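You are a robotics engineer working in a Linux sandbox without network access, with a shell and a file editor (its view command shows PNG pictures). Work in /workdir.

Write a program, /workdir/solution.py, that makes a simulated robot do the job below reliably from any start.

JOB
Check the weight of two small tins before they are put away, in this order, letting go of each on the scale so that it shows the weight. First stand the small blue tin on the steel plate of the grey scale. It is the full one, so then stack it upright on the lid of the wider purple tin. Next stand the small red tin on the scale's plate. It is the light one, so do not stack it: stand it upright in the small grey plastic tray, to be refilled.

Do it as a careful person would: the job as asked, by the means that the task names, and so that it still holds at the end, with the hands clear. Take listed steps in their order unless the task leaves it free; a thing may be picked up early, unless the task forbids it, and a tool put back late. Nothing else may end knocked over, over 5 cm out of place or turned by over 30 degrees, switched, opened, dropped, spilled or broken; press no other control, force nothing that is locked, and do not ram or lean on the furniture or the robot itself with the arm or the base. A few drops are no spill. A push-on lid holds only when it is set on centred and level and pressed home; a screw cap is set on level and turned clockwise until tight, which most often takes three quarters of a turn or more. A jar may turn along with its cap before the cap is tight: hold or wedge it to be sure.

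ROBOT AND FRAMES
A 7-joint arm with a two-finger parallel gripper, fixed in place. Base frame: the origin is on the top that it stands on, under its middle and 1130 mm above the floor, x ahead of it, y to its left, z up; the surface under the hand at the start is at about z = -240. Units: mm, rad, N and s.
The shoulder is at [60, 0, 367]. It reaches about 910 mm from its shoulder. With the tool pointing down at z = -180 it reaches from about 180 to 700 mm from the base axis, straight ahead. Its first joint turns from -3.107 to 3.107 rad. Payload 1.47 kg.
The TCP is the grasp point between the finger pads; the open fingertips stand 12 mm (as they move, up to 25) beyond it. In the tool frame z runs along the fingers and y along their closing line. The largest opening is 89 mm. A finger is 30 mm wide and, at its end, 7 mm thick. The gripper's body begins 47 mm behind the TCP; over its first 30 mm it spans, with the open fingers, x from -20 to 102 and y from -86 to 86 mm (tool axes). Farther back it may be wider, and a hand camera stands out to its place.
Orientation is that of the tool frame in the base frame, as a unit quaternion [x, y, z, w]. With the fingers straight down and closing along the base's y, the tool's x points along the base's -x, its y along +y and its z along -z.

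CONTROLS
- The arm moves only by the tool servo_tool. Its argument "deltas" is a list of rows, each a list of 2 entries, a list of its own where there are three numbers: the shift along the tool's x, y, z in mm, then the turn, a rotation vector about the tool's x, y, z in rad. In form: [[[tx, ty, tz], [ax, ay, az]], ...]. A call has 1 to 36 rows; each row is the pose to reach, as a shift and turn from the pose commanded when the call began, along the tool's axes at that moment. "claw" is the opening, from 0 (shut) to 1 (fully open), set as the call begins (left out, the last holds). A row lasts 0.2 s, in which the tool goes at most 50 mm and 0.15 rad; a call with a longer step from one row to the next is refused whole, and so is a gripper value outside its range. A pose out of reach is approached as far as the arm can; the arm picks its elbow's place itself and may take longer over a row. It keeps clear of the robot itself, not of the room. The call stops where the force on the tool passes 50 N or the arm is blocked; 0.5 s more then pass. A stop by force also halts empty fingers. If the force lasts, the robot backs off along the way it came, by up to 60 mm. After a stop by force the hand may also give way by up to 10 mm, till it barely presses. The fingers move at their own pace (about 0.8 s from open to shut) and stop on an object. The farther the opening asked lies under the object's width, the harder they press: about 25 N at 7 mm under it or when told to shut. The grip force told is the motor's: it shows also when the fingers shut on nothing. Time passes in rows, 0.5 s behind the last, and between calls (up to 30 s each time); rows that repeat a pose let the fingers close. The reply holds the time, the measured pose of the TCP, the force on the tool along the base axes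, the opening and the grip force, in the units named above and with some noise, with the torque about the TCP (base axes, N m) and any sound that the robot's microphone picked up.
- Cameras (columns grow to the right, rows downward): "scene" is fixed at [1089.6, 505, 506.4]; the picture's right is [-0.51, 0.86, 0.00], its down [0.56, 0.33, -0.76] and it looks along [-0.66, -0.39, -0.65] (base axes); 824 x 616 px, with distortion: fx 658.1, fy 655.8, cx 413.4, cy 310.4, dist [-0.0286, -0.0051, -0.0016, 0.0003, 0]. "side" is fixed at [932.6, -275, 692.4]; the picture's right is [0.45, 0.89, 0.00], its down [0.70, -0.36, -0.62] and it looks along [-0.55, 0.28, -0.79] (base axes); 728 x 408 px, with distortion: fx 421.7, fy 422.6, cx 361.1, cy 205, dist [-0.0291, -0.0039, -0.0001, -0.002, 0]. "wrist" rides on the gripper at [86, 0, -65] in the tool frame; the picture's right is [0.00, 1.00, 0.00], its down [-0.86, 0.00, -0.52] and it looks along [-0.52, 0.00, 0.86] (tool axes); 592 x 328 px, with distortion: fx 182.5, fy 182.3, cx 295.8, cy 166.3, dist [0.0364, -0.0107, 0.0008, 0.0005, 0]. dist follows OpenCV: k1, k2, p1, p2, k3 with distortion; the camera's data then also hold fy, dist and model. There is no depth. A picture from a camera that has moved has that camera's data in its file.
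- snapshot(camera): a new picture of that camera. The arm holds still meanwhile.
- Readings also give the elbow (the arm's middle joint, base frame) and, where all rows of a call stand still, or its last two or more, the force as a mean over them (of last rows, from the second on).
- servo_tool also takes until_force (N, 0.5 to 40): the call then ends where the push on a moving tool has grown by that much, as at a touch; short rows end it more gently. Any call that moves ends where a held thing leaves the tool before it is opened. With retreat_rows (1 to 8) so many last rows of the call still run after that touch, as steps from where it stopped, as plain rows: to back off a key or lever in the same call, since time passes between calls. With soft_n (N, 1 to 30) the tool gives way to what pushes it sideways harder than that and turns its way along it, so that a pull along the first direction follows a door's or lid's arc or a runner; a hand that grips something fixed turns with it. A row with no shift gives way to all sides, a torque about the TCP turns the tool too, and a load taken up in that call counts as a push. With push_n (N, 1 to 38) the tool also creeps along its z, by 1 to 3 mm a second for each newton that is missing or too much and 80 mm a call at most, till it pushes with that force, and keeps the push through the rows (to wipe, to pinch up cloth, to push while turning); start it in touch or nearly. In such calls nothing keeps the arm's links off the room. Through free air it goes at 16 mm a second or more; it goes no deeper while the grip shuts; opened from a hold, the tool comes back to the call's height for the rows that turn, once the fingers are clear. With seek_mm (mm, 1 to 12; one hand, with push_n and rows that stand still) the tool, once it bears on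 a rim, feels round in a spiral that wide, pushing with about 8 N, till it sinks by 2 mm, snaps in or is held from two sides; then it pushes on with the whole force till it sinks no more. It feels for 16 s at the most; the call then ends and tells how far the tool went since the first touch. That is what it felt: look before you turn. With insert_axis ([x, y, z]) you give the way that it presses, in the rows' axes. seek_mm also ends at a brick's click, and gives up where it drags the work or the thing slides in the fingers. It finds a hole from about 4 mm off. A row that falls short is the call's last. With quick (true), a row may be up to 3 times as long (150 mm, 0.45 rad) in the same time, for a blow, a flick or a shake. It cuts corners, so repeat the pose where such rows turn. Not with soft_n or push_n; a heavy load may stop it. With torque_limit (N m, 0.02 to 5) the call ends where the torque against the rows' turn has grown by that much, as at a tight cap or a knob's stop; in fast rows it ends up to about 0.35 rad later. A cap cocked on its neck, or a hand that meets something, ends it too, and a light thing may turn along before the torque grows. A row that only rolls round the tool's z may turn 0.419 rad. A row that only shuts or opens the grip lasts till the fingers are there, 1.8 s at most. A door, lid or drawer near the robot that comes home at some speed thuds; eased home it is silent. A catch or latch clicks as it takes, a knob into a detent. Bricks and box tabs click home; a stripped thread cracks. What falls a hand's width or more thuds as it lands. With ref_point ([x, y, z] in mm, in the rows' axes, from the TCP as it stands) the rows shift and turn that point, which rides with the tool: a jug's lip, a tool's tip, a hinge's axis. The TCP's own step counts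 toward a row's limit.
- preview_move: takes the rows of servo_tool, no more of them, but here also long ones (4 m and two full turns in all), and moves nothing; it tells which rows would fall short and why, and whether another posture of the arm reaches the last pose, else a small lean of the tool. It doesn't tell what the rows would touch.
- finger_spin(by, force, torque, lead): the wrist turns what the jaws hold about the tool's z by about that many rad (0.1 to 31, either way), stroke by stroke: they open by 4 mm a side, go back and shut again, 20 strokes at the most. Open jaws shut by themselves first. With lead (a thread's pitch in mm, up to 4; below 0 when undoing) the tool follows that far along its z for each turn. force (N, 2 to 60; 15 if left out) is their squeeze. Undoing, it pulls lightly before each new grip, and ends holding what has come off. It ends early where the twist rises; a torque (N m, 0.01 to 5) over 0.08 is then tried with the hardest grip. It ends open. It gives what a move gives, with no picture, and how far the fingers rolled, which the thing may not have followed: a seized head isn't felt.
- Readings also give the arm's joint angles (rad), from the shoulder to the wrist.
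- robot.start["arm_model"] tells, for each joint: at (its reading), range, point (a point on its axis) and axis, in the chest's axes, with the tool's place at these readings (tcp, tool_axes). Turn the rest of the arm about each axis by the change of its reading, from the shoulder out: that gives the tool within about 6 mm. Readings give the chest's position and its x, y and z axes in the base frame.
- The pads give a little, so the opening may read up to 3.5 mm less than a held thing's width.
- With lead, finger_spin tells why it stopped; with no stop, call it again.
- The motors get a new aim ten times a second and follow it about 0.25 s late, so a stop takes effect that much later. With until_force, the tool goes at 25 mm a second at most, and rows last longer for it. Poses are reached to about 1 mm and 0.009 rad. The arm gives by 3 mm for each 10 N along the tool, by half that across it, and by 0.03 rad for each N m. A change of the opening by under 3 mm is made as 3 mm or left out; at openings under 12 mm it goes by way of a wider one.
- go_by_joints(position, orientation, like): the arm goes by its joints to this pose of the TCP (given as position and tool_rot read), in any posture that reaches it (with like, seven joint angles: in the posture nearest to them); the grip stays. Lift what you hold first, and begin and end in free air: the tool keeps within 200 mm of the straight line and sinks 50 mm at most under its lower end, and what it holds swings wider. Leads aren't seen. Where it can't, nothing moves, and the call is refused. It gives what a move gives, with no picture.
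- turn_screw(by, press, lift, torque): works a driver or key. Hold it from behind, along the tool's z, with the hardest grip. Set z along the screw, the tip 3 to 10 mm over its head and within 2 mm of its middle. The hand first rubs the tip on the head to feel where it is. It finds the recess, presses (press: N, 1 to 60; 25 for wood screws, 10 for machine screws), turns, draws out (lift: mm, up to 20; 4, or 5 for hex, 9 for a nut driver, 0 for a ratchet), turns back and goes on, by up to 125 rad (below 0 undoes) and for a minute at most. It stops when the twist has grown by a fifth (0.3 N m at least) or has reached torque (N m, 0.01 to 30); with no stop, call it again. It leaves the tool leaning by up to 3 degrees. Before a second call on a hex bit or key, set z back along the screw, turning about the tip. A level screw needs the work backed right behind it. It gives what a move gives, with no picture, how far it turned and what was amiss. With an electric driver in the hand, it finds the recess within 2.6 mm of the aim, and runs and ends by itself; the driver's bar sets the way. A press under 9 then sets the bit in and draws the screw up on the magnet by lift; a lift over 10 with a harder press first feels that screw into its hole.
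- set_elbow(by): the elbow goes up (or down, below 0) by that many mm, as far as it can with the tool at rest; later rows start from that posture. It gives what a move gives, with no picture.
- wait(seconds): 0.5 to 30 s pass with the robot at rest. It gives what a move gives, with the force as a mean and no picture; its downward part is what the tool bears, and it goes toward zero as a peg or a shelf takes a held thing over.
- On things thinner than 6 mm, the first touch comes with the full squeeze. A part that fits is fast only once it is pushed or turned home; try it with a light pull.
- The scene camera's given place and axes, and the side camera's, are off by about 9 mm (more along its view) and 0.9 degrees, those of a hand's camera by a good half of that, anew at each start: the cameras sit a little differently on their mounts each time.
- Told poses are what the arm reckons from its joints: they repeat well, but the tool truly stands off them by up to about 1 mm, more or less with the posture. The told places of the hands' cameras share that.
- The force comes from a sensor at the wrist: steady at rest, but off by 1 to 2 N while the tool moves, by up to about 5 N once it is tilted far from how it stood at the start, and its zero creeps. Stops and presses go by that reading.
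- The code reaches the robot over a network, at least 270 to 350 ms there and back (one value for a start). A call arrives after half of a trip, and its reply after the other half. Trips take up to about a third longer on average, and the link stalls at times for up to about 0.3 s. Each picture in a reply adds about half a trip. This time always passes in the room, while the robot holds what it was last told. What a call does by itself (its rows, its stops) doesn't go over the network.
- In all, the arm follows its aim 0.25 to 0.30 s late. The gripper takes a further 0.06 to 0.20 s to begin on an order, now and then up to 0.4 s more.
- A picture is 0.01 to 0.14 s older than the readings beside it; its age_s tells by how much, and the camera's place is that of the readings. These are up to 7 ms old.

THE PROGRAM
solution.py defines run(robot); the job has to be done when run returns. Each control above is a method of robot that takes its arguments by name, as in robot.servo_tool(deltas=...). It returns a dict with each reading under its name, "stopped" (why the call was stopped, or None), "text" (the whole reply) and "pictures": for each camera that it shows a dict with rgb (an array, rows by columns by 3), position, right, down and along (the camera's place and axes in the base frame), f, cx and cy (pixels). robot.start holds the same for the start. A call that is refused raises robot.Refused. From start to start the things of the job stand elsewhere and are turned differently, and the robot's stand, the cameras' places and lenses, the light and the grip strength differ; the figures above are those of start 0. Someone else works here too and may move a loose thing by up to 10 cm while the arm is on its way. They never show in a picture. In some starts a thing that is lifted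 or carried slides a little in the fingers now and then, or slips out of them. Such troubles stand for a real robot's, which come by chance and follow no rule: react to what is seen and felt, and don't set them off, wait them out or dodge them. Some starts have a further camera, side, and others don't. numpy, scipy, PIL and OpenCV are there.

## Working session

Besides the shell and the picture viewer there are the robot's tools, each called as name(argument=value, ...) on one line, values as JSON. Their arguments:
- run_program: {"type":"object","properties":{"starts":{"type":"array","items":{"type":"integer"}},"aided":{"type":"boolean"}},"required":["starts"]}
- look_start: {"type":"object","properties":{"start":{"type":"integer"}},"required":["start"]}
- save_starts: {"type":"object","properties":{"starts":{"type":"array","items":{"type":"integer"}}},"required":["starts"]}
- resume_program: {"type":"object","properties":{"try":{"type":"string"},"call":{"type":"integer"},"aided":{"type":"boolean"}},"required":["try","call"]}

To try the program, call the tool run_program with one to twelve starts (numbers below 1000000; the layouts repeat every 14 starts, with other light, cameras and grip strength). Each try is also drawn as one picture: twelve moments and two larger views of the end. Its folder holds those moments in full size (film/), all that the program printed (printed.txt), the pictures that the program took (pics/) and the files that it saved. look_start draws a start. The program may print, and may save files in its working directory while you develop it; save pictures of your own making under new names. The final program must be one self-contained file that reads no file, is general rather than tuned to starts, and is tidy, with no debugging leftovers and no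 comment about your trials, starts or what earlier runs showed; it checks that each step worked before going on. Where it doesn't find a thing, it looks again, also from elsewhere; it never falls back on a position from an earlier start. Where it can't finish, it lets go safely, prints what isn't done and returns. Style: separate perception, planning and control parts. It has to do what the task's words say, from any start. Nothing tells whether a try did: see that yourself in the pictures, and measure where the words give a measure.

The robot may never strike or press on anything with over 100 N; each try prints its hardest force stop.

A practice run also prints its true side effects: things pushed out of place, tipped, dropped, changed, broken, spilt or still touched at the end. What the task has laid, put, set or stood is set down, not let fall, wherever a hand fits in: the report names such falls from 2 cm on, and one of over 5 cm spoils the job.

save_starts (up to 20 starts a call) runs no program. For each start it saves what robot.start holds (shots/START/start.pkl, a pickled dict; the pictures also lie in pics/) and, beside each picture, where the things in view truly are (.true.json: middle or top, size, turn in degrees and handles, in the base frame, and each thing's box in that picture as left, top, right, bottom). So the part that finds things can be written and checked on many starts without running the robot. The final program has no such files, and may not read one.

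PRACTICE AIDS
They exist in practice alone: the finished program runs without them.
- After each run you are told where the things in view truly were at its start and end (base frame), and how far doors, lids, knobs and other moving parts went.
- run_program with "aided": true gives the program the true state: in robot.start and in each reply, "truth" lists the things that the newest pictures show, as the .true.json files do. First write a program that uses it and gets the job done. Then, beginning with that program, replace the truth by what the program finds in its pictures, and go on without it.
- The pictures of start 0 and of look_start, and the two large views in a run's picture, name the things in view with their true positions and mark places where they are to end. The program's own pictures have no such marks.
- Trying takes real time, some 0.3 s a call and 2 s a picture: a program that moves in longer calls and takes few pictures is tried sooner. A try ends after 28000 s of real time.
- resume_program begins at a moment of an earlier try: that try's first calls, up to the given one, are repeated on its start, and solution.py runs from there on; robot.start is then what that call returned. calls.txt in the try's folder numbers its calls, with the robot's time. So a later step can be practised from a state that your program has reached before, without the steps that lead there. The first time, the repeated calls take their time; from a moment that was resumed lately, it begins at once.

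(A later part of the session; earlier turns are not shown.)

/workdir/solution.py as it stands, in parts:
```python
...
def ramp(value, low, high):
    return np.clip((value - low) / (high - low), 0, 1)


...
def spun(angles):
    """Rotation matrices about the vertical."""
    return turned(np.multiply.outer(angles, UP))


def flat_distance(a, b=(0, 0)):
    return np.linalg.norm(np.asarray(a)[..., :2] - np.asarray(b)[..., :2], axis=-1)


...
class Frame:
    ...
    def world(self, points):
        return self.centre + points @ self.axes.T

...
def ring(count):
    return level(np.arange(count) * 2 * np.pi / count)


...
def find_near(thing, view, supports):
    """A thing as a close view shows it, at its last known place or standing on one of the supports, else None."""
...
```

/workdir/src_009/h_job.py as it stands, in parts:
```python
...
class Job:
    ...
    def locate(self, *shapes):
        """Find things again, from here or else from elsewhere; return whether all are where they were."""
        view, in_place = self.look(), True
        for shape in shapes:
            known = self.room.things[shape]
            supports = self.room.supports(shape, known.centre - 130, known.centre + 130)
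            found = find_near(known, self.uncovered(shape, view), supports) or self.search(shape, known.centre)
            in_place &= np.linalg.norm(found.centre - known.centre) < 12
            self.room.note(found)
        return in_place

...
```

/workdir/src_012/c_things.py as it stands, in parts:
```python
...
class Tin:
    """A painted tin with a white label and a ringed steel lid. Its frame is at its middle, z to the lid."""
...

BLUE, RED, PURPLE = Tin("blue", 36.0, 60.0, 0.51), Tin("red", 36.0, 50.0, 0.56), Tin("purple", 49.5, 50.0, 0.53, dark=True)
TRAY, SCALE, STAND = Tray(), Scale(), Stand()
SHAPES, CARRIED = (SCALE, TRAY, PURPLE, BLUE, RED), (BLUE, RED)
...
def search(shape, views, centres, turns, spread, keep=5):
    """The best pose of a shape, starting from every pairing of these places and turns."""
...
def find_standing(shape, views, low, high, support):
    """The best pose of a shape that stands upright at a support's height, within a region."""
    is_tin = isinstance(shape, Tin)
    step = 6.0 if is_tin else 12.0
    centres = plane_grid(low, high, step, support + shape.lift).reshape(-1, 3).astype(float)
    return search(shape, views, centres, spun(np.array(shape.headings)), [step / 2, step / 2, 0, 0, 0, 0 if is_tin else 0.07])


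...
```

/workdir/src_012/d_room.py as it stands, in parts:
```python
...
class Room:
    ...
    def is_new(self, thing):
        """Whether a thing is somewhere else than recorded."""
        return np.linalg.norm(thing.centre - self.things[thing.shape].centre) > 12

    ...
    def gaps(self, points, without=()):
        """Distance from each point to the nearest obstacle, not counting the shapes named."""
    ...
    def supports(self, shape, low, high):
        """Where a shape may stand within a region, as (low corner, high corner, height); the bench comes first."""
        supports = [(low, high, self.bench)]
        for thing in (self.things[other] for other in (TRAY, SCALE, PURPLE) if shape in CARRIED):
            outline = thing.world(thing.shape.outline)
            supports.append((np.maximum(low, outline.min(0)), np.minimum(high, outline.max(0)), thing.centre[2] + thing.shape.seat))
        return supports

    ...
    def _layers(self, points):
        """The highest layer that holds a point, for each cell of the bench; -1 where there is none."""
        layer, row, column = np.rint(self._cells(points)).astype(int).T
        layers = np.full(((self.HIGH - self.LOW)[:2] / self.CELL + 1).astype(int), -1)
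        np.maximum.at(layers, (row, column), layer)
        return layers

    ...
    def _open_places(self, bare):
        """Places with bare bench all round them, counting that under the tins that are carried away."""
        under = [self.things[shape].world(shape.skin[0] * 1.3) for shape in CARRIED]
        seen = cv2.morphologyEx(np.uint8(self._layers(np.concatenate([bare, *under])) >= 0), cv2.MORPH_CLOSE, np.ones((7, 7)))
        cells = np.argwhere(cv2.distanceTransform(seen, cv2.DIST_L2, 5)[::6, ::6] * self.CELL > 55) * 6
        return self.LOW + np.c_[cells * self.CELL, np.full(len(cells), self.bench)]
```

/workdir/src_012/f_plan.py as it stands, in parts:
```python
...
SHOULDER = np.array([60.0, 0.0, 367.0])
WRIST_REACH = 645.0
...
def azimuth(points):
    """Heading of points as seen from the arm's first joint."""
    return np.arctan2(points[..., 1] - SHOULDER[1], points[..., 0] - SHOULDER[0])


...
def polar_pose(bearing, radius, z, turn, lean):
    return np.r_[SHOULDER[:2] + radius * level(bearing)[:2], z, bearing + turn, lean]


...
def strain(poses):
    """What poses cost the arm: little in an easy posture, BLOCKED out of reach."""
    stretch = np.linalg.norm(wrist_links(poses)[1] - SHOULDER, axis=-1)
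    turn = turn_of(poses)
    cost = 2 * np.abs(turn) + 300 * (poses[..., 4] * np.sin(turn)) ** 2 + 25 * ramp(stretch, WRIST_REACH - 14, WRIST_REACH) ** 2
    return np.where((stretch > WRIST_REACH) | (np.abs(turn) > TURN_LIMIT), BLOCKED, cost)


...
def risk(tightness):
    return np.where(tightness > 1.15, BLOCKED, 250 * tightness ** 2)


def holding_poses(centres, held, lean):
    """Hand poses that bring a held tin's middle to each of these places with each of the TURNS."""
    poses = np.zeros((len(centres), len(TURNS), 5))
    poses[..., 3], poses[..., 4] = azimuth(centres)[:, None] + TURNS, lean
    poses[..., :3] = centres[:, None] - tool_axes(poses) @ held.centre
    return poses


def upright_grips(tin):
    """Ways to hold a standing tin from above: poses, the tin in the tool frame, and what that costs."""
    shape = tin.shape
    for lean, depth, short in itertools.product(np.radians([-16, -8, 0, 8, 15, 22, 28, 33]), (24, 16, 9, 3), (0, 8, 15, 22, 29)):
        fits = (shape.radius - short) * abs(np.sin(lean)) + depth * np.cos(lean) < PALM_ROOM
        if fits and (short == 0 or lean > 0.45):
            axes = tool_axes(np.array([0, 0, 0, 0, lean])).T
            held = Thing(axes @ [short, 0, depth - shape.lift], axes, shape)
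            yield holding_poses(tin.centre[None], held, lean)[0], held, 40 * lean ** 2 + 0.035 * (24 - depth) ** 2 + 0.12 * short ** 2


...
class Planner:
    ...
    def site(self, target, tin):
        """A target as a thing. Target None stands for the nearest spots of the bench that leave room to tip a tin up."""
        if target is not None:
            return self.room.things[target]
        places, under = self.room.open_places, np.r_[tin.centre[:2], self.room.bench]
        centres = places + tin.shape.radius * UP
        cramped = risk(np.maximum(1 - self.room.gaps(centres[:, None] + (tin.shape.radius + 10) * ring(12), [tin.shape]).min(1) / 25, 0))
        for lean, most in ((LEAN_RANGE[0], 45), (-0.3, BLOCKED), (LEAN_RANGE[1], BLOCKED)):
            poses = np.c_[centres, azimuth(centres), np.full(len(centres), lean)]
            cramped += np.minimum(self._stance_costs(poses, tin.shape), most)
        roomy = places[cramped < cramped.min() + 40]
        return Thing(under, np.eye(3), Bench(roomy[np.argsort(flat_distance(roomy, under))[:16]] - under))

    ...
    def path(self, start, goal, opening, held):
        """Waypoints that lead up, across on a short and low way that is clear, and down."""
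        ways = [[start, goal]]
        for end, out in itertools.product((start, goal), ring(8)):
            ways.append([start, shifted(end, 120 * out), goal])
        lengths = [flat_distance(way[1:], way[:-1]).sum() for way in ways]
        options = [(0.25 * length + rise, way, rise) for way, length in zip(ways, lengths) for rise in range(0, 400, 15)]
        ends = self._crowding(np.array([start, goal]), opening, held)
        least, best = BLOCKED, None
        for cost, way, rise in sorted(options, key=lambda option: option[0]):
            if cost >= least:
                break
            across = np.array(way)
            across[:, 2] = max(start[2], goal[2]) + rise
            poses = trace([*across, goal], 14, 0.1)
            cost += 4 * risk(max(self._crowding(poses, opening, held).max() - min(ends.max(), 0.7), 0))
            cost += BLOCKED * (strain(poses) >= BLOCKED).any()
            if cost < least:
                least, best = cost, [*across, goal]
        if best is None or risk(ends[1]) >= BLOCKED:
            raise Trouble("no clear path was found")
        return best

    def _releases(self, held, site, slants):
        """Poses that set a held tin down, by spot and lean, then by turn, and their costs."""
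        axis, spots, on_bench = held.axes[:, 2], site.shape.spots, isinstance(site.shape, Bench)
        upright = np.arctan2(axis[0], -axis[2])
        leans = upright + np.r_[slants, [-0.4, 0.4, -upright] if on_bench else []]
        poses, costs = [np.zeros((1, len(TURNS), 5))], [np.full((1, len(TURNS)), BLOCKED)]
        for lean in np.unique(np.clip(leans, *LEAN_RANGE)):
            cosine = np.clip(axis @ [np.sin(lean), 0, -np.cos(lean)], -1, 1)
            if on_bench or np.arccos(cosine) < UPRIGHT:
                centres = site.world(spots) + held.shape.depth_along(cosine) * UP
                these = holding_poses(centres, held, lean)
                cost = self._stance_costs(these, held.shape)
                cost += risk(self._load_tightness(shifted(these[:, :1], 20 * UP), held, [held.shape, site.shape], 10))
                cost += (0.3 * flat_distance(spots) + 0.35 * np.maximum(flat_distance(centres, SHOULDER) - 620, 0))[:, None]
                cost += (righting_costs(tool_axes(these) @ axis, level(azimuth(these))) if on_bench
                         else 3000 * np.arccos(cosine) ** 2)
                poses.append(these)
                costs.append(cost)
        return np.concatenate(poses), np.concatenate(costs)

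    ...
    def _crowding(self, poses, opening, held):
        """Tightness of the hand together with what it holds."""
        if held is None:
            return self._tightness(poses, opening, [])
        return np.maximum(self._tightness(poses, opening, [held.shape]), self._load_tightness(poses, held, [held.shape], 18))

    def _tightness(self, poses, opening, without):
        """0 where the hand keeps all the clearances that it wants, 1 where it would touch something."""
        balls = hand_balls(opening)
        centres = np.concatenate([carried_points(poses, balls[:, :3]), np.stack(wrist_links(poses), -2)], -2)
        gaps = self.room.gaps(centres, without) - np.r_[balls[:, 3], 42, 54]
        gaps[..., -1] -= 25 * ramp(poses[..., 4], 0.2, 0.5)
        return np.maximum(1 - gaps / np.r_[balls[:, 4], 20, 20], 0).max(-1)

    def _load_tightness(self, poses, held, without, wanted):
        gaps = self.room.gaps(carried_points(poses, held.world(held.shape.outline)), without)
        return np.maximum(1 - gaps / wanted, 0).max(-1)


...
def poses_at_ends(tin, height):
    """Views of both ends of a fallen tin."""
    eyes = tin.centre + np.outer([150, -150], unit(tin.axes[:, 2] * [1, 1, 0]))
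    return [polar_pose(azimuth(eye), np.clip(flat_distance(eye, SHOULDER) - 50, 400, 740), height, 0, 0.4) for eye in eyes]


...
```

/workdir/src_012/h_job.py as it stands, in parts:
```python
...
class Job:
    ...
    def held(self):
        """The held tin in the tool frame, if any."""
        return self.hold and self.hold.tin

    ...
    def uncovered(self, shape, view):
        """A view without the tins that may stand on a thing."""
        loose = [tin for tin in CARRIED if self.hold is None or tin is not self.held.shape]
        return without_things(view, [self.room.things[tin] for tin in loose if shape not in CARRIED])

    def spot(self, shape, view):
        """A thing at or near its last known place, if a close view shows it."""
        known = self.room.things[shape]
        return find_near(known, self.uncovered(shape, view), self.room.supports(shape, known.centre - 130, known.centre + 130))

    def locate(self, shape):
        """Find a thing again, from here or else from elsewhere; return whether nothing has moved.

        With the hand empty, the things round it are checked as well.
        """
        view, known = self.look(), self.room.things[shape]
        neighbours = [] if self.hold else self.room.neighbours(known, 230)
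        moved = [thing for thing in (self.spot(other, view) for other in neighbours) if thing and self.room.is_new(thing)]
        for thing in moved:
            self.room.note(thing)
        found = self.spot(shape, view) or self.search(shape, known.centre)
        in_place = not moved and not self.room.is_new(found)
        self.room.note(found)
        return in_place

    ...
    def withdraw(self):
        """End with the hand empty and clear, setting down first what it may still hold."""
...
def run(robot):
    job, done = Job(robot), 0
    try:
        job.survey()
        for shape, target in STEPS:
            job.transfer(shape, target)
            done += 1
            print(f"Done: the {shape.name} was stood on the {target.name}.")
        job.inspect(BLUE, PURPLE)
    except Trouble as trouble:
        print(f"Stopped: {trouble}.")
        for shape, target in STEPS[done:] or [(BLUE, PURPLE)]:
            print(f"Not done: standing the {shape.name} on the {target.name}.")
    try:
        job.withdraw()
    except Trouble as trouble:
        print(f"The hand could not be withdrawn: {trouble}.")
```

```bash
cd /workdir; python3 - <<'E'
def sub(path, old, new):
    s=open(path).read()
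    assert s.count(old)==1,(path,old,s.count(old))
    open(path,'w').write(s.replace(old,new))
sub('src/c_things.py','''BLUE, RED, PURPLE = Tin("blue", 36.0, 60.0, 0.51), Tin("red", 36.0, 50.0, 0.56), Tin("purple", 49.5, 50.0, 0.53, dark=True)
''','''BLUE = Tin("blue", radius=36.0, height=60.0, sure=0.51)
RED = Tin("red", radius=36.0, height=50.0, sure=0.56)
PURPLE = Tin("purple", radius=49.5, height=50.0, sure=0.53, dark=True)
''')
sub('src/c_things.py','''    return search(shape, views, centres, spun(np.array(shape.headings)), [step / 2, step / 2, 0, 0, 0, 0 if is_tin else 0.07])
''','''    spread = [step / 2, step / 2, 0, 0, 0, 0 if is_tin else 0.07]
    return search(shape, views, centres, spun(np.array(shape.headings)), spread)
''')
sub('src/d_room.py','''            outline = thing.world(thing.shape.outline)
            supports.append((np.maximum(low, outline.min(0)), np.minimum(high, outline.max(0)), thing.centre[2] + thing.shape.seat))
''','''            outline, height = thing.world(thing.shape.outline), thing.centre[2] + thing.shape.seat
            supports.append((np.maximum(low, outline.min(0)), np.minimum(high, outline.max(0)), height))
''')
sub('src/d_room.py','''        seen = cv2.morphologyEx(np.uint8(self._layers(np.concatenate([bare, *under])) >= 0), cv2.MORPH_CLOSE, np.ones((7, 7)))
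''','''        seen = np.uint8(self._layers(np.concatenate([bare, *under])) >= 0)
        seen = cv2.morphologyEx(seen, cv2.MORPH_CLOSE, np.ones((7, 7)))
''')
sub('src/f_plan.py','''    cost = 2 * np.abs(turn) + 300 * (poses[..., 4] * np.sin(turn)) ** 2 + 25 * ramp(stretch, WRIST_REACH - 14, WRIST_REACH) ** 2
''','''    side_lean, outstretched = poses[..., 4] * np.sin(turn), ramp(stretch, WRIST_REACH - 14, WRIST_REACH)
    cost = 2 * np.abs(turn) + 300 * side_lean ** 2 + 25 * outstretched ** 2
''')
sub('src/f_plan.py','''    shape = tin.shape
    for lean, depth, short in itertools.product(np.radians([-16, -8, 0, 8, 15, 22, 28, 33]), (24, 16, 9, 3), (0, 8, 15, 22, 29)):
''','''    shape, leans = tin.shape, np.radians([-16, -8, 0, 8, 15, 22, 28, 33])
    for lean, depth, short in itertools.product(leans, (24, 16, 9, 3), (0, 8, 15, 22, 29)):
''')
sub('src/f_plan.py','''            yield holding_poses(tin.centre[None], held, lean)[0], held, 40 * lean ** 2 + 0.035 * (24 - depth) ** 2 + 0.12 * short ** 2
''','''            cost = 40 * lean ** 2 + 0.035 * (24 - depth) ** 2 + 0.12 * short ** 2
            yield holding_poses(tin.centre[None], held, lean)[0], held, cost
''')
sub('src/f_plan.py','''        """A target as a thing. Target None stands for the nearest spots of the bench that leave room to tip a tin up."""
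''','''        """A target as a thing. Target None stands for the nearest spots of the bench with room to tip a tin up."""
''')
sub('src/f_plan.py','''        cramped = risk(np.maximum(1 - self.room.gaps(centres[:, None] + (tin.shape.radius + 10) * ring(12), [tin.shape]).min(1) / 25, 0))
''','''        gaps = self.room.gaps(centres[:, None] + (tin.shape.radius + 10) * ring(12), [tin.shape]).min(1)
        cramped = risk(np.maximum(1 - gaps / 25, 0))
''')
sub('src/f_plan.py','''        options = [(0.25 * length + rise, way, rise) for way, length in zip(ways, lengths) for rise in range(0, 400, 15)]
''','''        options = [(0.25 * length + rise, way, rise)
                   for way, length in zip(ways, lengths) for rise in range(0, 400, 15)]
''')
sub('src/f_plan.py','''                cost += (0.3 * flat_distance(spots) + 0.35 * np.maximum(flat_distance(centres, SHOULDER) - 620, 0))[:, None]
''','''                far_out = np.maximum(flat_distance(centres, SHOULDER) - 620, 0)
                cost += (0.3 * flat_distance(spots) + 0.35 * far_out)[:, None]
''')
sub('src/f_plan.py','''        return np.maximum(self._tightness(poses, opening, [held.shape]), self._load_tightness(poses, held, [held.shape], 18))
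''','''        without = [held.shape]
        return np.maximum(self._tightness(poses, opening, without), self._load_tightness(poses, held, without, 18))
''')
sub('src/f_plan.py','''    return [polar_pose(azimuth(eye), np.clip(flat_distance(eye, SHOULDER) - 50, 400, 740), height, 0, 0.4) for eye in eyes]
''','''    radii = np.clip(flat_distance(eyes, SHOULDER) - 50, 400, 740)
    return [polar_pose(azimuth(eye), radius, height, 0, 0.4) for eye, radius in zip(eyes, radii)]
''')
sub('src/h_job.py','''        return find_near(known, self.uncovered(shape, view), self.room.supports(shape, known.centre - 130, known.centre + 130))
''','''        supports = self.room.supports(shape, known.centre - 130, known.centre + 130)
        return find_near(known, self.uncovered(shape, view), supports)
''')
sub('src/h_job.py','''        moved = [thing for thing in (self.spot(other, view) for other in neighbours) if thing and self.room.is_new(thing)]
''','''        seen = [self.spot(other, view) for other in neighbours]
        moved = [thing for thing in seen if thing and self.room.is_new(thing)]
''')
sub('src/h_job.py','''            print(f"Not done: standing the {shape.name} on the {target.name}.")
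    try:
        job.withdraw()
    except Trouble as trouble:
        print(f"The hand could not be withdrawn: {trouble}.")
''','''            print(f"Not done: standing the {shape.name} on the {target.name}.")
    finally:
        try:
            job.withdraw()
        except Trouble as trouble:
            print(f"The hand could not be withdrawn: {trouble}.")
''')
E
./build.sh; awk 'length>120' solution.py | wc -l; python3 dev/u8.py 010_start3 010_start4 2>&1 | tail -12; cat dev/common.py | head -40; cat dev/u9.py | head -60
```

```text
1625 solution.py
0
== 010_start3 101284 155
blue scale [ 462.  449. -205.] turn 0 lean 0 d24 t0.00 -> [ 648.  236. -159.] turn 0 lean 0 t0.00 off [ 0. 34.] back 0 vias 0 rise 0 (2.2 0.1 0.0)
blue purpl [ 648.  236. -159.] turn 0 lean 0 d24 t0.00 -> [ 403.  120. -155.] turn 0 lean 0 t0.00 off [0. 0.] back 50 vias 0 rise 0 (0.5 0.0 0.0)
red  scale [ 591.  458. -194.] turn 0 lean 33 d3 t0.00 -> [ 634.  231. -148.] turn 0 lean 33 t0.00 off [ 0. 34.] back 0 vias 0 rise 0 (0.3 0.1 0.0)
red  tray [ 648.  236. -154.] turn 80 lean -8 d9 t0.00 -> [ 572. -218. -196.] turn 80 lean -8 t0.02 off [0. 0.] back 0 vias 0 rise 0 (0.8 0.1 0.0)
== 010_start4 124488 126
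blue scale [ 412.  502. -205.] turn 0 lean 0 d24 t0.00 -> [ 647.  238. -159.] turn 0 lean 0 t0.00 off [ 0. 34.] back 0 vias 0 rise 0 (1.6 0.1 0.0)
blue purpl [ 647.  238. -159.] turn 0 lean 0 d24 t0.00 -> [ 401.  122. -155.] turn 0 lean 0 t0.00 off [0. 0.] back 50 vias 0 rise 0 (0.4 0.0 0.0)
red  scale [ 577.  456. -200.] turn 0 lean 28 d9 t0.00 -> [ 640.  235. -154.] turn 0 lean 28 t0.00 off [ 0. 34.] back 0 vias 0 rise 0 (0.4 0.1 0.0)
red  tray [ 647.  238. -169.] turn 10 lean 8 d24 t0.00 -> [ 690.  -38. -211.] turn 10 lean 8 t0.08 off [0. 0.] back 0 vias 0 rise 0 (0.5 0.0 0.0)
import sys,pickle,time,json,glob,os,types
import numpy as np,cv2
np.set_printoptions(precision=2,suppress=True,linewidth=160)
S=types.ModuleType('S');sys.modules['S']=S
exec(compile(''.join(open(f).read() for f in sorted(glob.glob('/workdir/src/[a-z]_*.py'))),'solution','exec'),S.__dict__)
from scipy.spatial.transform import Rotation
NAMES={'scale':'scale pan','tray':'screw tray','purple tin':'tin of car wax','blue tin':'tin of metal polish','red tin':'tin of valve compound'}
def mkview(c,p,rd,mounts):
    v=S.View(c,p,mounts[c]);v.tcp=np.array(rd['position']);v.R=Rotation.from_quat(rd['tool_rot']).as_matrix()
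    if c=='wrist':
        for sg in (-1,1):
            v.hide(v.tcp+np.r_[S.box_corners((-18,sg*42,-50),(18,sg*56,15)),S.box_corners((-18,sg*42,-60),(18,sg*88,-35))]@v.R.T,6)
        v.hide(v.tcp+S.box_corners((-20,-60,-60),(22,60,-45))@v.R.T,6)
    return v
def truth(s):
    th={}
    for f in glob.glob(f'shots/{s}/pics/*.true.json'):
        for t in json.load(open(f))['things']: th[t['name']]=t
    return th
def load(s,run=None):
    L=pickle.load(open(f'runs/{run}_start{s}/log.pkl','rb')) if run else []
    st=pickle.load(open(f'shots/{s}/start.pkl','rb'))
    mounts={n:np.zeros(6) for n in ('wrist','scene','side')};V={}
    for tag,d in [('start',st)]+L:
        for c,p in d['pictures'].items(): V[tag if tag!='start' else 'start_'+c]=mkview(c,p,d.get('reading',d),mounts)
    return V,mounts,truth(s)
def err(th,T):
    if th is None: return '   none   '
    t=T[NAMES[th.shape.name]];c=np.array(t.get('centre',t.get('top')))
    return '%.2f/%5.1f'%(th.score,np.linalg.norm((th.centre-c)[:2]))
def cal(s,run):
    V,m,T=load(s,run);mm,bench=pickle.load(open(f'dev/c{run}_{s}.pkl','rb'))
    for k in m: m[k][:]=mm[k]
    return V,bench,T
def tthing(sh,T):
    t=T[NAMES[sh.name]];c=np.array(t.get('centre',t.get('top')),float);c[2]=-240+sh.lift
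    return S.Thing(c,S.spun(np.radians(t['yaw'])),sh)
def crop(v,things,size=150,zoom=3,cols=((0,255,0),(255,0,255),(255,255,0))):
    c=v.project(things[0].centre);o=np.round(c).astype(int)-size//2
    M=np.array([[zoom,0,-o[0]*zoom+(zoom-1)/2],[0,zoom,-o[1]*zoom+(zoom-1)/2]],float)
from common import *
# roomy spots, and simulated righting from random fallen poses
def fmt(x): return '%s t%.0f l%.0f' % (x[:2].round(0), np.degrees(S.turn_of(x)), np.degrees(x[4]))
def axes_of(a):
    a=S.unit(np.array(a,float));x=S.unit(np.cross(a,[.3,.9,.1]));return np.stack([x,np.cross(a,x),a],1)
rng=np.random.default_rng(0);ims=[]
for f in sys.argv[1:]:
    room=loadroom('runs/'+f);P=S.Planner(room);im=heightmap(room,((150,-480),(900,620)),3).copy()
    px=lambda p:(int((620-p[1])/3),int((900-p[0])/3))
    for p in room.open_places: cv2.circle(im,px(p),1,(120,120,120),-1)
    res=[]
    for sh,tg in S.STEPS:
        home=room.things[sh];a,b=home.centre,room.things[tg].centre
        site=P.site(None,home)
        for p in site.world(site.shape.spots): cv2.circle(im,px(p),2,(0,255,0),-1)
        for k in range(8):
            for _ in range(100):
                ax=S.level(rng.uniform(0,6.3)) if k<7 else -S.UP
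                c=a+(b-a)*rng.uniform(0,1.1)+rng.normal(size=3)*50;c[2]=room.bench+sh.depth_along(ax[2]);tin=S.Thing(c,axes_of(ax),sh)
                if room.gaps(tin.world(sh.outline)*[1,1,0]+[0,0,room.bench+20],[sh]).min()>6 and S.flat_distance(c)<740: break
            now=S.polar_pose(0,550,170,0,.3);steps=[]
            try:
                for n in range(6):
                    room.things[sh]=tin
                    g,stop=P.grasp(tin,tg,now);held=tin.within(S.hand_frame(g));r=P.release(held,P.site(stop,tin),g);steps.append((g,r))
                    P.path(P.hover(g,tin.foot,held),P.hover(r,P.site(stop,tin).top,held),73,held)
                    if stop: break
                    tin=held.carried_by(S.hand_frame(r));now=r;ax=tin.axes[:,2]
                    ax=S.UP if tin.tilt<.75 else -S.UP if tin.tilt>2.25 else S.unit(ax*[1,1,0])
                    tin=S.Thing(np.r_[tin.centre[:2],room.bench+sh.depth_along(ax[2])],np.eye(3) if ax[2]>0 else axes_of(ax),sh)
                res.append(str(n) if stop else 'L')
            except S.Trouble as e: res.append('X' if not steps else 'Y')
            cv2.putText(im,res[-1],px(c),0,.35,(255,255,0) if res[-1] in '0123' else (255,0,0),1)
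        c=b.copy();c[2]+=tg.seat+sh.lift;room.things[sh]=S.Thing(c,np.eye(3),sh);res.append(' ')
    print(f,''.join(res),flush=True);ims.append(im)
savegrid(ims,3,'pics/v1.png')
```

run_program(starts=[21,22,23,24,25,26,27])

```text
start 21: the program ran to its end; ended at 247 s after 95 calls; force stops 0; side effects: none; picture: runs/015_start21/film.png
truly, at the start (base frame, mm): tin of metal polish middle [368.0, 462.0, -210.0], turned 70.0 degrees; scale pan top [672.0, 191.0, -194.0], turned 135.0 degrees; tin of car wax middle [414.0, 32.0, -215.0], turned -130.0 degrees; tin of valve compound middle [573.0, 425.0, -215.0], turned -88.0 degrees; screw tray top [602.0, -300.0, -236.0], turned -155.0 degrees; hex nut middle [226.0, -269.0, 5.0], turned -135.0 degrees; hex nut middle [191.0, -233.0, 5.0], turned -135.0 degrees; hex nut middle [156.0, -198.0, 4.0], turned -135.0 degrees; lathe mandrel middle [713.0, -376.0, 50.0], turned to 0.0 degrees (shut 0.0, open 360.0); sanding blank middle [587.0, -7.0, -225.0], turned -65.0 degrees; lathe speed dial middle [515.0, -479.0, 10.0], turned to 0.0 degrees (shut 0.0, open 180.0); screw tray middle [602.0, -300.0, -225.0], turned -155.0 degrees
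truly, at the end (base frame, mm): tin of metal polish middle [412.0, 30.0, -160.0], turned 18.0 degrees; scale pan top [672.0, 191.0, -194.0], turned 135.0 degrees; tin of car wax middle [414.0, 32.0, -215.0], turned -130.0 degrees; tin of valve compound middle [603.0, -300.0, -211.0], turned -156.0 degrees; screw tray top [603.0, -301.0, -236.0], turned -155.0 degrees; sanding blank middle [587.0, -7.0, -225.0], turned -65.0 degrees; hex nut middle [156.0, -198.0, 4.0], turned -135.0 degrees; hex nut middle [191.0, -233.0, 5.0], turned -135.0 degrees; hex nut middle [226.0, -269.0, 5.0], turned -135.0 degrees; scale plate middle [672.0, 191.0, -197.0], slid to 0.4 (shut 0.0, open 8.0); middle pipe clamp tail stop middle [124.0, 180.0, -198.0], slid to 0.0 (shut 0.0, open 540.0); bench scale middle [686.0, 205.0, -216.0], turned 135.0 degrees
truly, parts that move: lathe mandrel turns from 0 (shut) to 360 (open) degrees: 0 at the start, 0 to 0 on the way, 0 at the end; lathe speed dial turns from 0 (shut) to 180 (open) degrees: 0 at the start, 0 to 0 on the way, 0 at the end; tare button slides from 0 (shut) to 6 (open) mm: -0 at the start, -0 to -0 on the way, -0 at the end; scale plate slides from 0 (shut) to 8 (open) mm: 0.4 at the start, 0.4 to 0.7 on the way, 0.4 at the end; tailstock crank turns from 0 (shut) to 1440 (open) degrees: 0 at the start, 0 to 0 on the way, 0 at the end; lathe switch turns from 0 (shut) to 50 (open) degrees: -0 at the start, -0 to -0 on the way, -0 at the end; middle pipe clamp tail stop slides from 0 (shut) to 540 (open) mm: 0 at the start, 0 to 0 on the way, 0 at the end; short pipe clamp tail stop slides from 0 (shut) to 370 (open) mm: 0 at the start, 0 to 0 on the way, 0 at the end
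Done: the blue tin was stood on the scale.
Done: the blue tin was stood on the purple tin.
Done: the red tin was stood on the scale.
Done: the red tin was stood on the tray.

start 22: the program ran to its end; ended at 237 s after 93 calls; force stops 0; side effects: none; picture: runs/015_start22/film.png
truly, at the start (base frame, mm): tin of metal polish middle [515.0, 462.0, -210.0], turned 52.0 degrees; scale pan top [672.0, 191.0, -194.0], turned 135.0 degrees; tin of car wax middle [441.0, 24.0, -215.0], turned -42.0 degrees; tin of valve compound middle [430.0, 518.0, -215.0], turned 132.0 degrees; screw tray top [745.0, -58.0, -236.0], turned -46.0 degrees; tare button middle [711.0, 336.0, -184.0], slid to -0.0 (shut 0.0, open 6.0); scale plate middle [672.0, 191.0, -197.0], slid to 0.4 (shut 0.0, open 8.0); bench scale middle [686.0, 205.0, -216.0], turned 135.0 degrees; sanding blank middle [587.0, -7.0, -225.0], turned -65.0 degrees
truly, at the end (base frame, mm): tin of metal polish middle [441.0, 23.0, -160.0], turned 10.0 degrees; scale pan top [672.0, 191.0, -194.0], turned 135.0 degrees; tin of car wax middle [441.0, 24.0, -215.0], turned -42.0 degrees; tin of valve compound middle [739.0, -53.0, -211.0], turned 83.0 degrees; screw tray top [746.0, -58.0, -236.0], turned -46.0 degrees; sanding blank middle [587.0, -7.0, -225.0], turned -65.0 degrees; scale plate middle [672.0, 191.0, -197.0], slid to 0.4 (shut 0.0, open 8.0); bench scale middle [686.0, 205.0, -216.0], turned 135.0 degrees; screw tray middle [746.0, -58.0, -225.0], turned -46.0 degrees; middle pipe clamp tail stop middle [124.0, 180.0, -198.0], slid to 0.0 (shut 0.0, open 540.0)
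truly, parts that move: tare button slides from 0 (shut) to 6 (open) mm: -0 at the start, -0 to -0 on the way, -0 at the end; scale plate slides from 0 (shut) to 8 (open) mm: 0.4 at the start, 0.4 to 1 on the way, 0.4 at the end; lathe mandrel turns from 0 (shut) to 360 (open) degrees: 0 at the start, 0 to 0 on the way, 0 at the end; lathe speed dial turns from 0 (shut) to 180 (open) degrees: 0 at the start, 0 to 0 on the way, 0 at the end; lathe switch turns from 0 (shut) to 50 (open) degrees: -0 at the start, -0 to -0 on the way, -0 at the end; tailstock crank turns from 0 (shut) to 1440 (open) degrees: 0 at the start, 0 to 0 on the way, 0 at the end; middle pipe clamp tail stop slides from 0 (shut) to 540 (open) mm: 0 at the start, 0 to 0 on the way, 0 at the end; short pipe clamp tail stop slides from 0 (shut) to 370 (open) mm: 0 at the start, 0 to 0 on the way, 0 at the end
Done: the blue tin was stood on the scale.
Done: the blue tin was stood on the purple tin.
Done: the red tin was stood on the scale.
Done: the red tin was stood on the tray.

start 23: the program ran to its end; ended at 305 s after 116 calls; force stops 0; side effects: none; picture: runs/015_start23/film.png
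truly, at the start (base frame, mm): tin of metal polish middle [477.0, 341.0, -210.0], turned -58.0 degrees; scale pan top [672.0, 191.0, -194.0], turned 135.0 degrees; tin of car wax middle [403.0, 50.0, -215.0], turned -135.0 degrees; tin of valve compound middle [599.0, 415.0, -215.0], turned -152.0 degrees; screw tray top [672.0, -196.0, -236.0], turned 111.0 degrees; scale plate middle [672.0, 191.0, -197.0], slid to 0.4 (shut 0.0, open 8.0); sanding blank middle [587.0, -7.0, -225.0], turned -65.0 degrees; bench scale middle [686.0, 205.0, -216.0], turned 135.0 degrees; tare button middle [711.0, 336.0, -184.0], slid to -0.0 (shut 0.0, open 6.0); hex bolt middle [813.0, 39.0, -232.0], turned -95.0 degrees; tailstock crank middle [985.0, -104.0, 61.0], turned to 0.0 degrees (shut 0.0, open 1440.0)
truly, at the end (base frame, mm): tin of metal polish middle [404.0, 48.0, -160.0], turned -95.0 degrees; scale pan top [672.0, 191.0, -194.0], turned 135.0 degrees; tin of car wax middle [403.0, 50.0, -215.0], turned -135.0 degrees; tin of valve compound middle [672.0, -195.0, -211.0], turned 156.0 degrees; screw tray top [673.0, -196.0, -236.0], turned 111.0 degrees; sanding blank middle [587.0, -7.0, -225.0], turned -65.0 degrees; hex nut middle [156.0, -198.0, 4.0], turned -135.0 degrees; hex nut middle [191.0, -233.0, 5.0], turned -135.0 degrees; hex nut middle [226.0, -269.0, 5.0], turned -135.0 degrees; scale plate middle [672.0, 191.0, -197.0], slid to 0.4 (shut 0.0, open 8.0); middle pipe clamp tail stop middle [124.0, 180.0, -198.0], slid to 0.0 (shut 0.0, open 540.0); bench scale middle [686.0, 205.0, -216.0], turned 135.0 degrees; screw tray middle [673.0, -196.0, -225.0], turned 111.0 degrees
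truly, parts that move: scale plate slides from 0 (shut) to 8 (open) mm: 0.4 at the start, 0.4 to 0.9 on the way, 0.4 at the end; tare button slides from 0 (shut) to 6 (open) mm: -0 at the start, -0 to -0 on the way, -0 at the end; tailstock crank turns from 0 (shut) to 1440 (open) degrees: 0 at the start, 0 to 0 on the way, 0 at the end; lathe mandrel turns from 0 (shut) to 360 (open) degrees: 0 at the start, 0 to 0 on the way, 0 at the end; lathe speed dial turns from 0 (shut) to 180 (open) degrees: 0 at the start, 0 to 0 on the way, 0 at the end; lathe switch turns from 0 (shut) to 50 (open) degrees: -0 at the start, -0 to -0 on the way, -0 at the end; middle pipe clamp tail stop slides from 0 (shut) to 540 (open) mm: 0 at the start, 0 to 0 on the way, 0 at the end
Trying again: a move was stopped in row 8: the held thing left the tool; the commanded pose is now the measured one.
Done: the blue tin was stood on the scale.
Done: the blue tin was stood on the purple tin.
Done: the red tin was stood on the scale.
Done: the red tin was stood on the tray.

start 24: the program ran to its end; ended at 333 s after 134 calls; force stops 0; side effects: none; picture: runs/015_start24/film.png
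truly, at the start (base frame, mm): tin of metal polish middle [463.0, 511.0, -210.0], turned -116.0 degrees; scale pan top [672.0, 191.0, -194.0], turned 135.0 degrees; tin of car wax middle [416.0, 40.0, -215.0], turned 42.0 degrees; tin of valve compound middle [358.0, 420.0, -215.0], turned 129.0 degrees; screw tray top [529.0, -177.0, -236.0], turned -60.0 degrees; scale plate middle [672.0, 191.0, -197.0], slid to 0.4 (shut 0.0, open 8.0); tare button middle [711.0, 336.0, -184.0], slid to -0.0 (shut 0.0, open 6.0); bench scale middle [686.0, 205.0, -216.0], turned 135.0 degrees; sanding blank middle [587.0, -7.0, -225.0], turned -65.0 degrees; hex bolt middle [813.0, 39.0, -232.0], turned -95.0 degrees
truly, at the end (base frame, mm): tin of metal polish middle [417.0, 40.0, -160.0], turned -173.0 degrees; scale pan top [672.0, 191.0, -194.0], turned 135.0 degrees; tin of car wax middle [416.0, 40.0, -215.0], turned 42.0 degrees; tin of valve compound middle [530.0, -178.0, -211.0], turned 60.0 degrees; screw tray top [529.0, -177.0, -236.0], turned -60.0 degrees; sanding blank middle [587.0, -7.0, -225.0], turned -65.0 degrees; hex nut middle [156.0, -198.0, 4.0], turned -135.0 degrees; hex nut middle [191.0, -233.0, 5.0], turned -135.0 degrees; screw tray middle [529.0, -177.0, -225.0], turned -60.0 degrees; hex nut middle [226.0, -269.0, 5.0], turned -135.0 degrees; scale plate middle [672.0, 191.0, -197.0], slid to 0.4 (shut 0.0, open 8.0); middle pipe clamp tail stop middle [124.0, 180.0, -198.0], slid to 0.0 (shut 0.0, open 540.0); bench scale middle [686.0, 205.0, -216.0], turned 135.0 degrees
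truly, parts that move: scale plate slides from 0 (shut) to 8 (open) mm: 0.4 at the start, 0.4 to 0.8 on the way, 0.4 at the end; tare button slides from 0 (shut) to 6 (open) mm: -0 at the start, -0 to -0 on the way, -0 at the end; tailstock crank turns from 0 (shut) to 1440 (open) degrees: 0 at the start, 0 to 0 on the way, 0 at the end; lathe mandrel turns from 0 (shut) to 360 (open) degrees: 0 at the start, 0 to 0 on the way, 0 at the end; lathe speed dial turns from 0 (shut) to 180 (open) degrees: 0 at the start, 0 to 0 on the way, 0 at the end; lathe switch turns from 0 (shut) to 50 (open) degrees: -0 at the start, -0 to -0 on the way, -0 at the end; middle pipe clamp tail stop slides from 0 (shut) to 540 (open) mm: 0 at the start, 0 to 0 on the way, 0 at the end; short pipe clamp tail stop slides from 0 (shut) to 370 (open) mm: 0 at the start, 0 to 0 on the way, 0 at the end
Done: the blue tin was stood on the scale.
Trying again: a move was stopped in row 3: the held thing left the tool; the commanded pose is now the measured one.
Done: the blue tin was stood on the purple tin.
Trying again: a move was stopped in row 5: the held thing left the tool; the commanded pose is now the measured one.
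Done: the red tin was stood on the scale.
Done: the red tin was stood on the tray.

start 25: the program ran to its end; ended at 242 s after 95 calls; force stops 0; side effects: none; picture: runs/015_start25/film.png
truly, at the start (base frame, mm): tin of metal polish middle [372.0, 440.0, -210.0], turned 178.0 degrees; scale pan top [672.0, 191.0, -194.0], turned 135.0 degrees; tin of car wax middle [403.0, 50.0, -215.0], turned -135.0 degrees; tin of valve compound middle [545.0, 339.0, -215.0], turned 173.0 degrees; screw tray top [470.0, -133.0, -236.0], turned 43.0 degrees; middle pipe clamp tail stop middle [124.0, 180.0, -198.0], slid to 0.0 (shut 0.0, open 540.0)
truly, at the end (base frame, mm): tin of metal polish middle [404.0, 49.0, -160.0], turned 133.0 degrees; scale pan top [672.0, 191.0, -194.0], turned 135.0 degrees; tin of car wax middle [403.0, 50.0, -215.0], turned -135.0 degrees; tin of valve compound middle [476.0, -127.0, -211.0], turned 120.0 degrees; screw tray top [470.0, -133.0, -236.0], turned 43.0 degrees; sanding blank middle [587.0, -7.0, -225.0], turned -65.0 degrees; screw tray middle [470.0, -133.0, -225.0], turned 43.0 degrees; hex nut middle [156.0, -198.0, 4.0], turned -135.0 degrees; hex nut middle [191.0, -233.0, 5.0], turned -135.0 degrees; hex nut middle [226.0, -269.0, 5.0], turned -135.0 degrees; scale plate middle [672.0, 191.0, -197.0], slid to 0.4 (shut 0.0, open 8.0); middle pipe clamp tail stop middle [124.0, 180.0, -198.0], slid to 0.0 (shut 0.0, open 540.0); bench scale middle [686.0, 205.0, -216.0], turned 135.0 degrees
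truly, parts that move: middle pipe clamp tail stop slides from 0 (shut) to 540 (open) mm: 0 at the start, 0 to 0 on the way, 0 at the end; tare button slides from 0 (shut) to 6 (open) mm: -0 at the start, -0 to -0 on the way, -0 at the end; scale plate slides from 0 (shut) to 8 (open) mm: 0.4 at the start, 0.4 to 0.7 on the way, 0.4 at the end; tailstock crank turns from 0 (shut) to 1440 (open) degrees: 0 at the start, 0 to 0 on the way, 0 at the end; lathe mandrel turns from 0 (shut) to 360 (open) degrees: 0 at the start, 0 to 0 on the way, 0 at the end; lathe speed dial turns from 0 (shut) to 180 (open) degrees: 0 at the start, 0 to 0 on the way, 0 at the end; lathe switch turns from 0 (shut) to 50 (open) degrees: -0 at the start, -0 to -0 on the way, -0 at the end; short pipe clamp tail stop slides from 0 (shut) to 370 (open) mm: 0 at the start, 0 to 0 on the way, 0 at the end
Done: the blue tin was stood on the scale.
Done: the blue tin was stood on the purple tin.
Done: the red tin was stood on the scale.
Done: the red tin was stood on the tray.

start 26: the program ran to its end; ended at 240 s after 95 calls; force stops 0; side effects: none; picture: runs/015_start26/film.png
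truly, at the start (base frame, mm): tin of metal polish middle [508.0, 297.0, -210.0], turned -56.0 degrees; scale pan top [672.0, 191.0, -194.0], turned 135.0 degrees; tin of car wax middle [403.0, 50.0, -215.0], turned -135.0 degrees; tin of valve compound middle [486.0, 443.0, -215.0], turned 124.0 degrees; screw tray top [637.0, -197.0, -236.0], turned -75.0 degrees; middle pipe clamp tail stop middle [124.0, 180.0, -198.0], slid to 0.0 (shut 0.0, open 540.0); middle pipe clamp middle [32.0, 272.0, -201.0], turned -45.0 degrees; long pipe clamp middle [117.0, 499.0, -201.0], turned -45.0 degrees
truly, at the end (base frame, mm): tin of metal polish middle [404.0, 48.0, -160.0], turned -82.0 degrees; scale pan top [672.0, 191.0, -194.0], turned 135.0 degrees; tin of car wax middle [403.0, 50.0, -215.0], turned -135.0 degrees; tin of valve compound middle [638.0, -197.0, -211.0], turned 58.0 degrees; screw tray top [638.0, -197.0, -236.0], turned -75.0 degrees; sanding blank middle [587.0, -7.0, -225.0], turned -65.0 degrees; hex nut middle [156.0, -198.0, 4.0], turned -135.0 degrees; hex nut middle [191.0, -233.0, 5.0], turned -135.0 degrees; hex nut middle [226.0, -269.0, 5.0], turned -135.0 degrees; scale plate middle [672.0, 191.0, -197.0], slid to 0.4 (shut 0.0, open 8.0); middle pipe clamp tail stop middle [124.0, 180.0, -198.0], slid to 0.0 (shut 0.0, open 540.0); bench scale middle [686.0, 205.0, -216.0], turned 135.0 degrees; screw tray middle [638.0, -197.0, -225.0], turned -75.0 degrees
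truly, parts that move: middle pipe clamp tail stop slides from 0 (shut) to 540 (open) mm: 0 at the start, 0 to 0 on the way, 0 at the end; tare button slides from 0 (shut) to 6 (open) mm: -0 at the start, -0 to -0 on the way, -0 at the end; scale plate slides from 0 (shut) to 8 (open) mm: 0.4 at the start, 0.4 to 0.7 on the way, 0.4 at the end; tailstock crank turns from 0 (shut) to 1440 (open) degrees: 0 at the start, 0 to 0 on the way, 0 at the end; lathe mandrel turns from 0 (shut) to 360 (open) degrees: 0 at the start, 0 to 0 on the way, 0 at the end; lathe speed dial turns from 0 (shut) to 180 (open) degrees: 0 at the start, 0 to 0 on the way, 0 at the end; lathe switch turns from 0 (shut) to 50 (open) degrees: -0 at the start, -0 to -0 on the way, -0 at the end
Done: the blue tin was stood on the scale.
Done: the blue tin was stood on the purple tin.
Done: the red tin was stood on the scale.
Done: the red tin was stood on the tray.

start 27: the program ran to its end; ended at 250 s after 95 calls; force stops 0; side effects: none; picture: runs/015_start27/film.png
truly, at the start (base frame, mm): tin of metal polish middle [481.0, 313.0, -210.0], turned 76.0 degrees; scale pan top [672.0, 191.0, -194.0], turned 135.0 degrees; tin of car wax middle [403.0, 50.0, -215.0], turned -135.0 degrees; tin of valve compound middle [551.0, 429.0, -215.0], turned 14.0 degrees; screw tray top [634.0, -206.0, -236.0], turned -5.0 degrees; middle pipe clamp tail stop middle [124.0, 180.0, -198.0], slid to 0.0 (shut 0.0, open 540.0); middle pipe clamp middle [32.0, 272.0, -201.0], turned -45.0 degrees; short pipe clamp tail stop middle [-18.0, 492.0, -198.0], slid to 0.0 (shut 0.0, open 370.0); long pipe clamp middle [117.0, 499.0, -201.0], turned -45.0 degrees
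truly, at the end (base frame, mm): tin of metal polish middle [403.0, 49.0, -160.0], turned 48.0 degrees; scale pan top [672.0, 191.0, -194.0], turned 135.0 degrees; tin of car wax middle [403.0, 50.0, -215.0], turned -135.0 degrees; tin of valve compound middle [636.0, -205.0, -211.0], turned -46.0 degrees; screw tray top [634.0, -206.0, -236.0], turned -5.0 degrees; sanding blank middle [587.0, -7.0, -225.0], turned -65.0 degrees; hex nut middle [156.0, -198.0, 4.0], turned -135.0 degrees; hex nut middle [191.0, -233.0, 5.0], turned -135.0 degrees; hex nut middle [226.0, -269.0, 5.0], turned -135.0 degrees; scale plate middle [672.0, 191.0, -197.0], slid to 0.4 (shut 0.0, open 8.0); middle pipe clamp tail stop middle [124.0, 180.0, -198.0], slid to 0.0 (shut 0.0, open 540.0); bench scale middle [686.0, 205.0, -216.0], turned 135.0 degrees; screw tray middle [634.0, -206.0, -225.0], turned -5.0 degrees
truly, parts that move: middle pipe clamp tail stop slides from 0 (shut) to 540 (open) mm: 0 at the start, 0 to 0 on the way, 0 at the end; short pipe clamp tail stop slides from 0 (shut) to 370 (open) mm: 0 at the start, 0 to 0 on the way, 0 at the end; tare button slides from 0 (shut) to 6 (open) mm: -0 at the start, -0 to -0 on the way, -0 at the end; scale plate slides from 0 (shut) to 8 (open) mm: 0.4 at the start, 0.4 to 0.9 on the way, 0.4 at the end; tailstock crank turns from 0 (shut) to 1440 (open) degrees: 0 at the start, 0 to 0 on the way, 0 at the end; lathe mandrel turns from 0 (shut) to 360 (open) degrees: 0 at the start, 0 to 0 on the way, 0 at the end; lathe speed dial turns from 0 (shut) to 180 (open) degrees: 0 at the start, 0 to 0 on the way, 0 at the end; lathe switch turns from 0 (shut) to 50 (open) degrees: -0 at the start, -0 to -0 on the way, -0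 at the end
Done: the blue tin was stood on the scale.
Done: the blue tin was stood on the purple tin.
Done: the red tin was stood on the scale.
Done: the red tin was stood on the tray.
```

View /workdir/runs/015_start24/film.png

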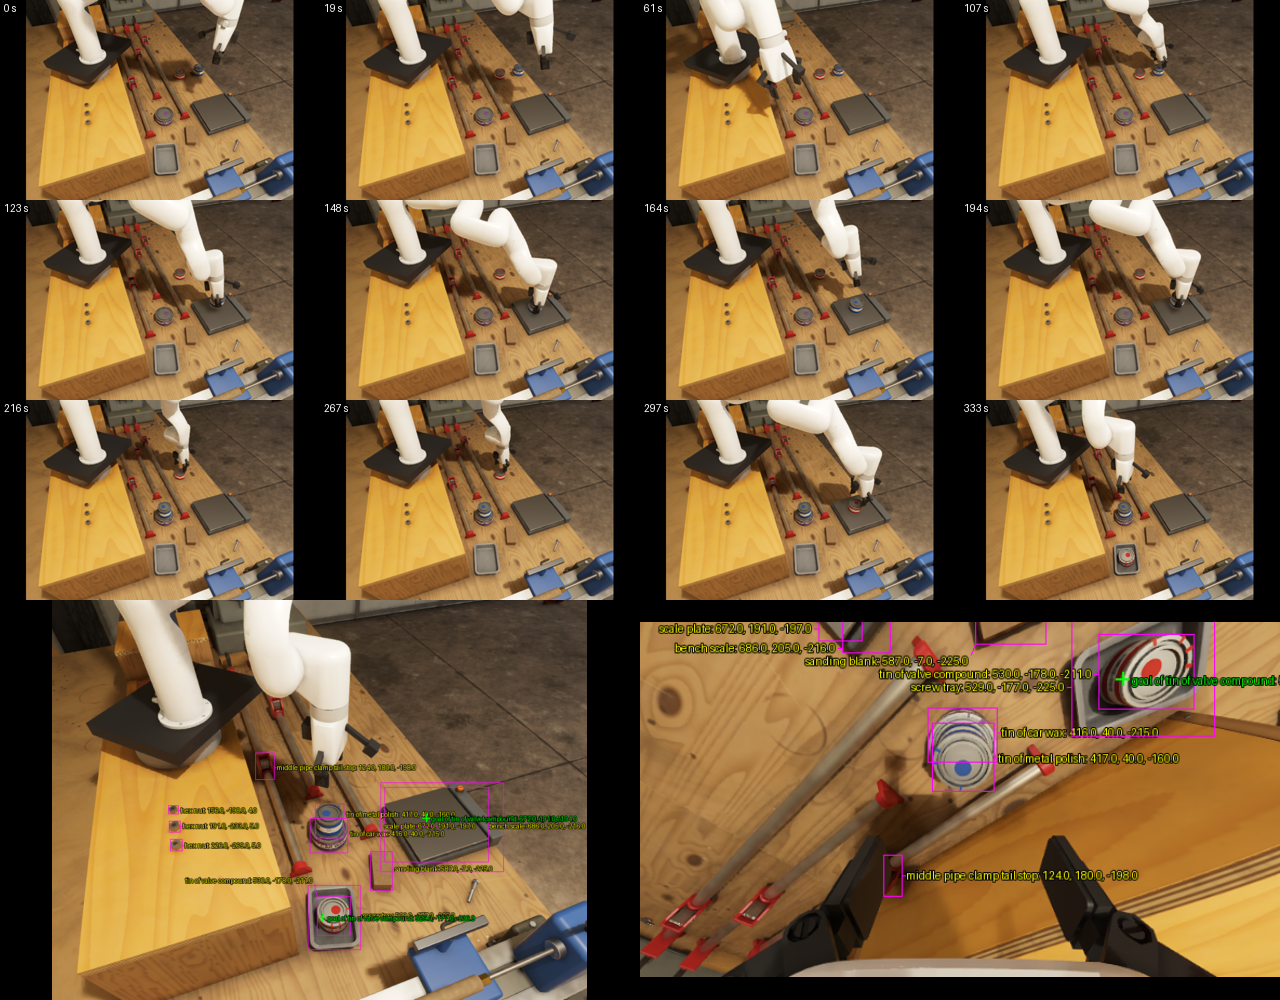

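```bash
cd /workdir; cp solution.py solution_015.py; ls runs/015_start24; cut -c1-150 runs/015_start24/calls.txt | sed -n 28,134p
```

```text
calls.txt
film
film.png
pics
printed.txt
solution.py
28 101.3 s go_by_joints
29 107.0 s servo_tool
30 108.0 s servo_tool
31 108.3 s snapshot
32 114.2 s servo_tool
33 115.6 s servo_tool
34 116.0 s snapshot
35 118.1 s servo_tool
36 118.4 s snapshot
37 123.3 s servo_tool
38 124.4 s servo_tool
39 124.7 s snapshot
40 129.0 s servo_tool
41 129.3 s snapshot
42 131.3 s servo_tool
43 133.2 s servo_tool
44 136.0 s wait
45 136.3 s snapshot
46 139.9 s servo_tool
47 140.2 s snapshot
48 145.7 s servo_tool
49 147.2 s servo_tool
50 147.5 s snapshot
51 149.6 s servo_tool
52 151.0 s servo_tool
53 152.8 s servo_tool
54 155.6 s wait
55 157.5 s servo_tool
56 157.8 s snapshot
57 159.8 s servo_tool
58 160.2 s snapshot
59 162.0 s servo_tool
60 162.3 s snapshot
61 164.3 s servo_tool
62 164.7 s snapshot
63 165.1 s snapshot
64 165.6 s snapshot
65 183.8 s servo_tool
66 184.2 s snapshot
67 189.8 s servo_tool
68 191.3 s servo_tool
69 191.6 s snapshot
70 193.4 s servo_tool
71 193.7 s snapshot
72 198.0 s servo_tool
73 198.3 s snapshot
74 200.7 s servo_tool
75 204.2 s servo_tool
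76 204.5 s snapshot
77 206.5 s servo_tool
78 208.4 s servo_tool
79 209.7 s wait
80 210.0 s snapshot
81 215.7 s servo_tool
82 216.0 s snapshot
83 221.2 s servo_tool
84 222.6 s servo_tool
85 222.9 s snapshot
86 225.0 s servo_tool
87 226.4 s servo_tool
88 228.2 s servo_tool
89 231.0 s wait
90 233.1 s servo_tool
91 233.4 s snapshot
92 235.4 s servo_tool
93 235.8 s snapshot
94 237.6 s servo_tool
95 237.9 s snapshot
96 239.8 s servo_tool
97 240.1 s snapshot
98 240.6 s snapshot
99 241.0 s snapshot
100 266.7 s servo_tool
101 267.0 s snapshot
102 272.1 s servo_tool
103 273.6 s servo_tool
104 273.9 s snapshot
105 275.9 s servo_tool
106 276.2 s snapshot
107 281.0 s servo_tool
108 281.3 s snapshot
109 285.8 s servo_tool
110 286.1 s snapshot
111 288.0 s servo_tool
112 289.9 s servo_tool
113 292.7 s wait
114 293.0 s snapshot
115 296.7 s servo_tool
116 297.0 s snapshot
117 302.3 s servo_tool
118 304.2 s servo_tool
119 304.5 s snapshot
120 306.3 s servo_tool
121 306.6 s snapshot
122 311.3 s servo_tool
123 312.4 s servo_tool
124 312.7 s snapshot
125 318.0 s servo_tool
126 318.3 s snapshot
127 320.1 s servo_tool
128 322.0 s servo_tool
129 323.3 s wait
130 323.6 s snapshot
131 327.2 s servo_tool
132 327.6 s snapshot
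133 330.4 s servo_tool
134 332.6 s servo_tool
```

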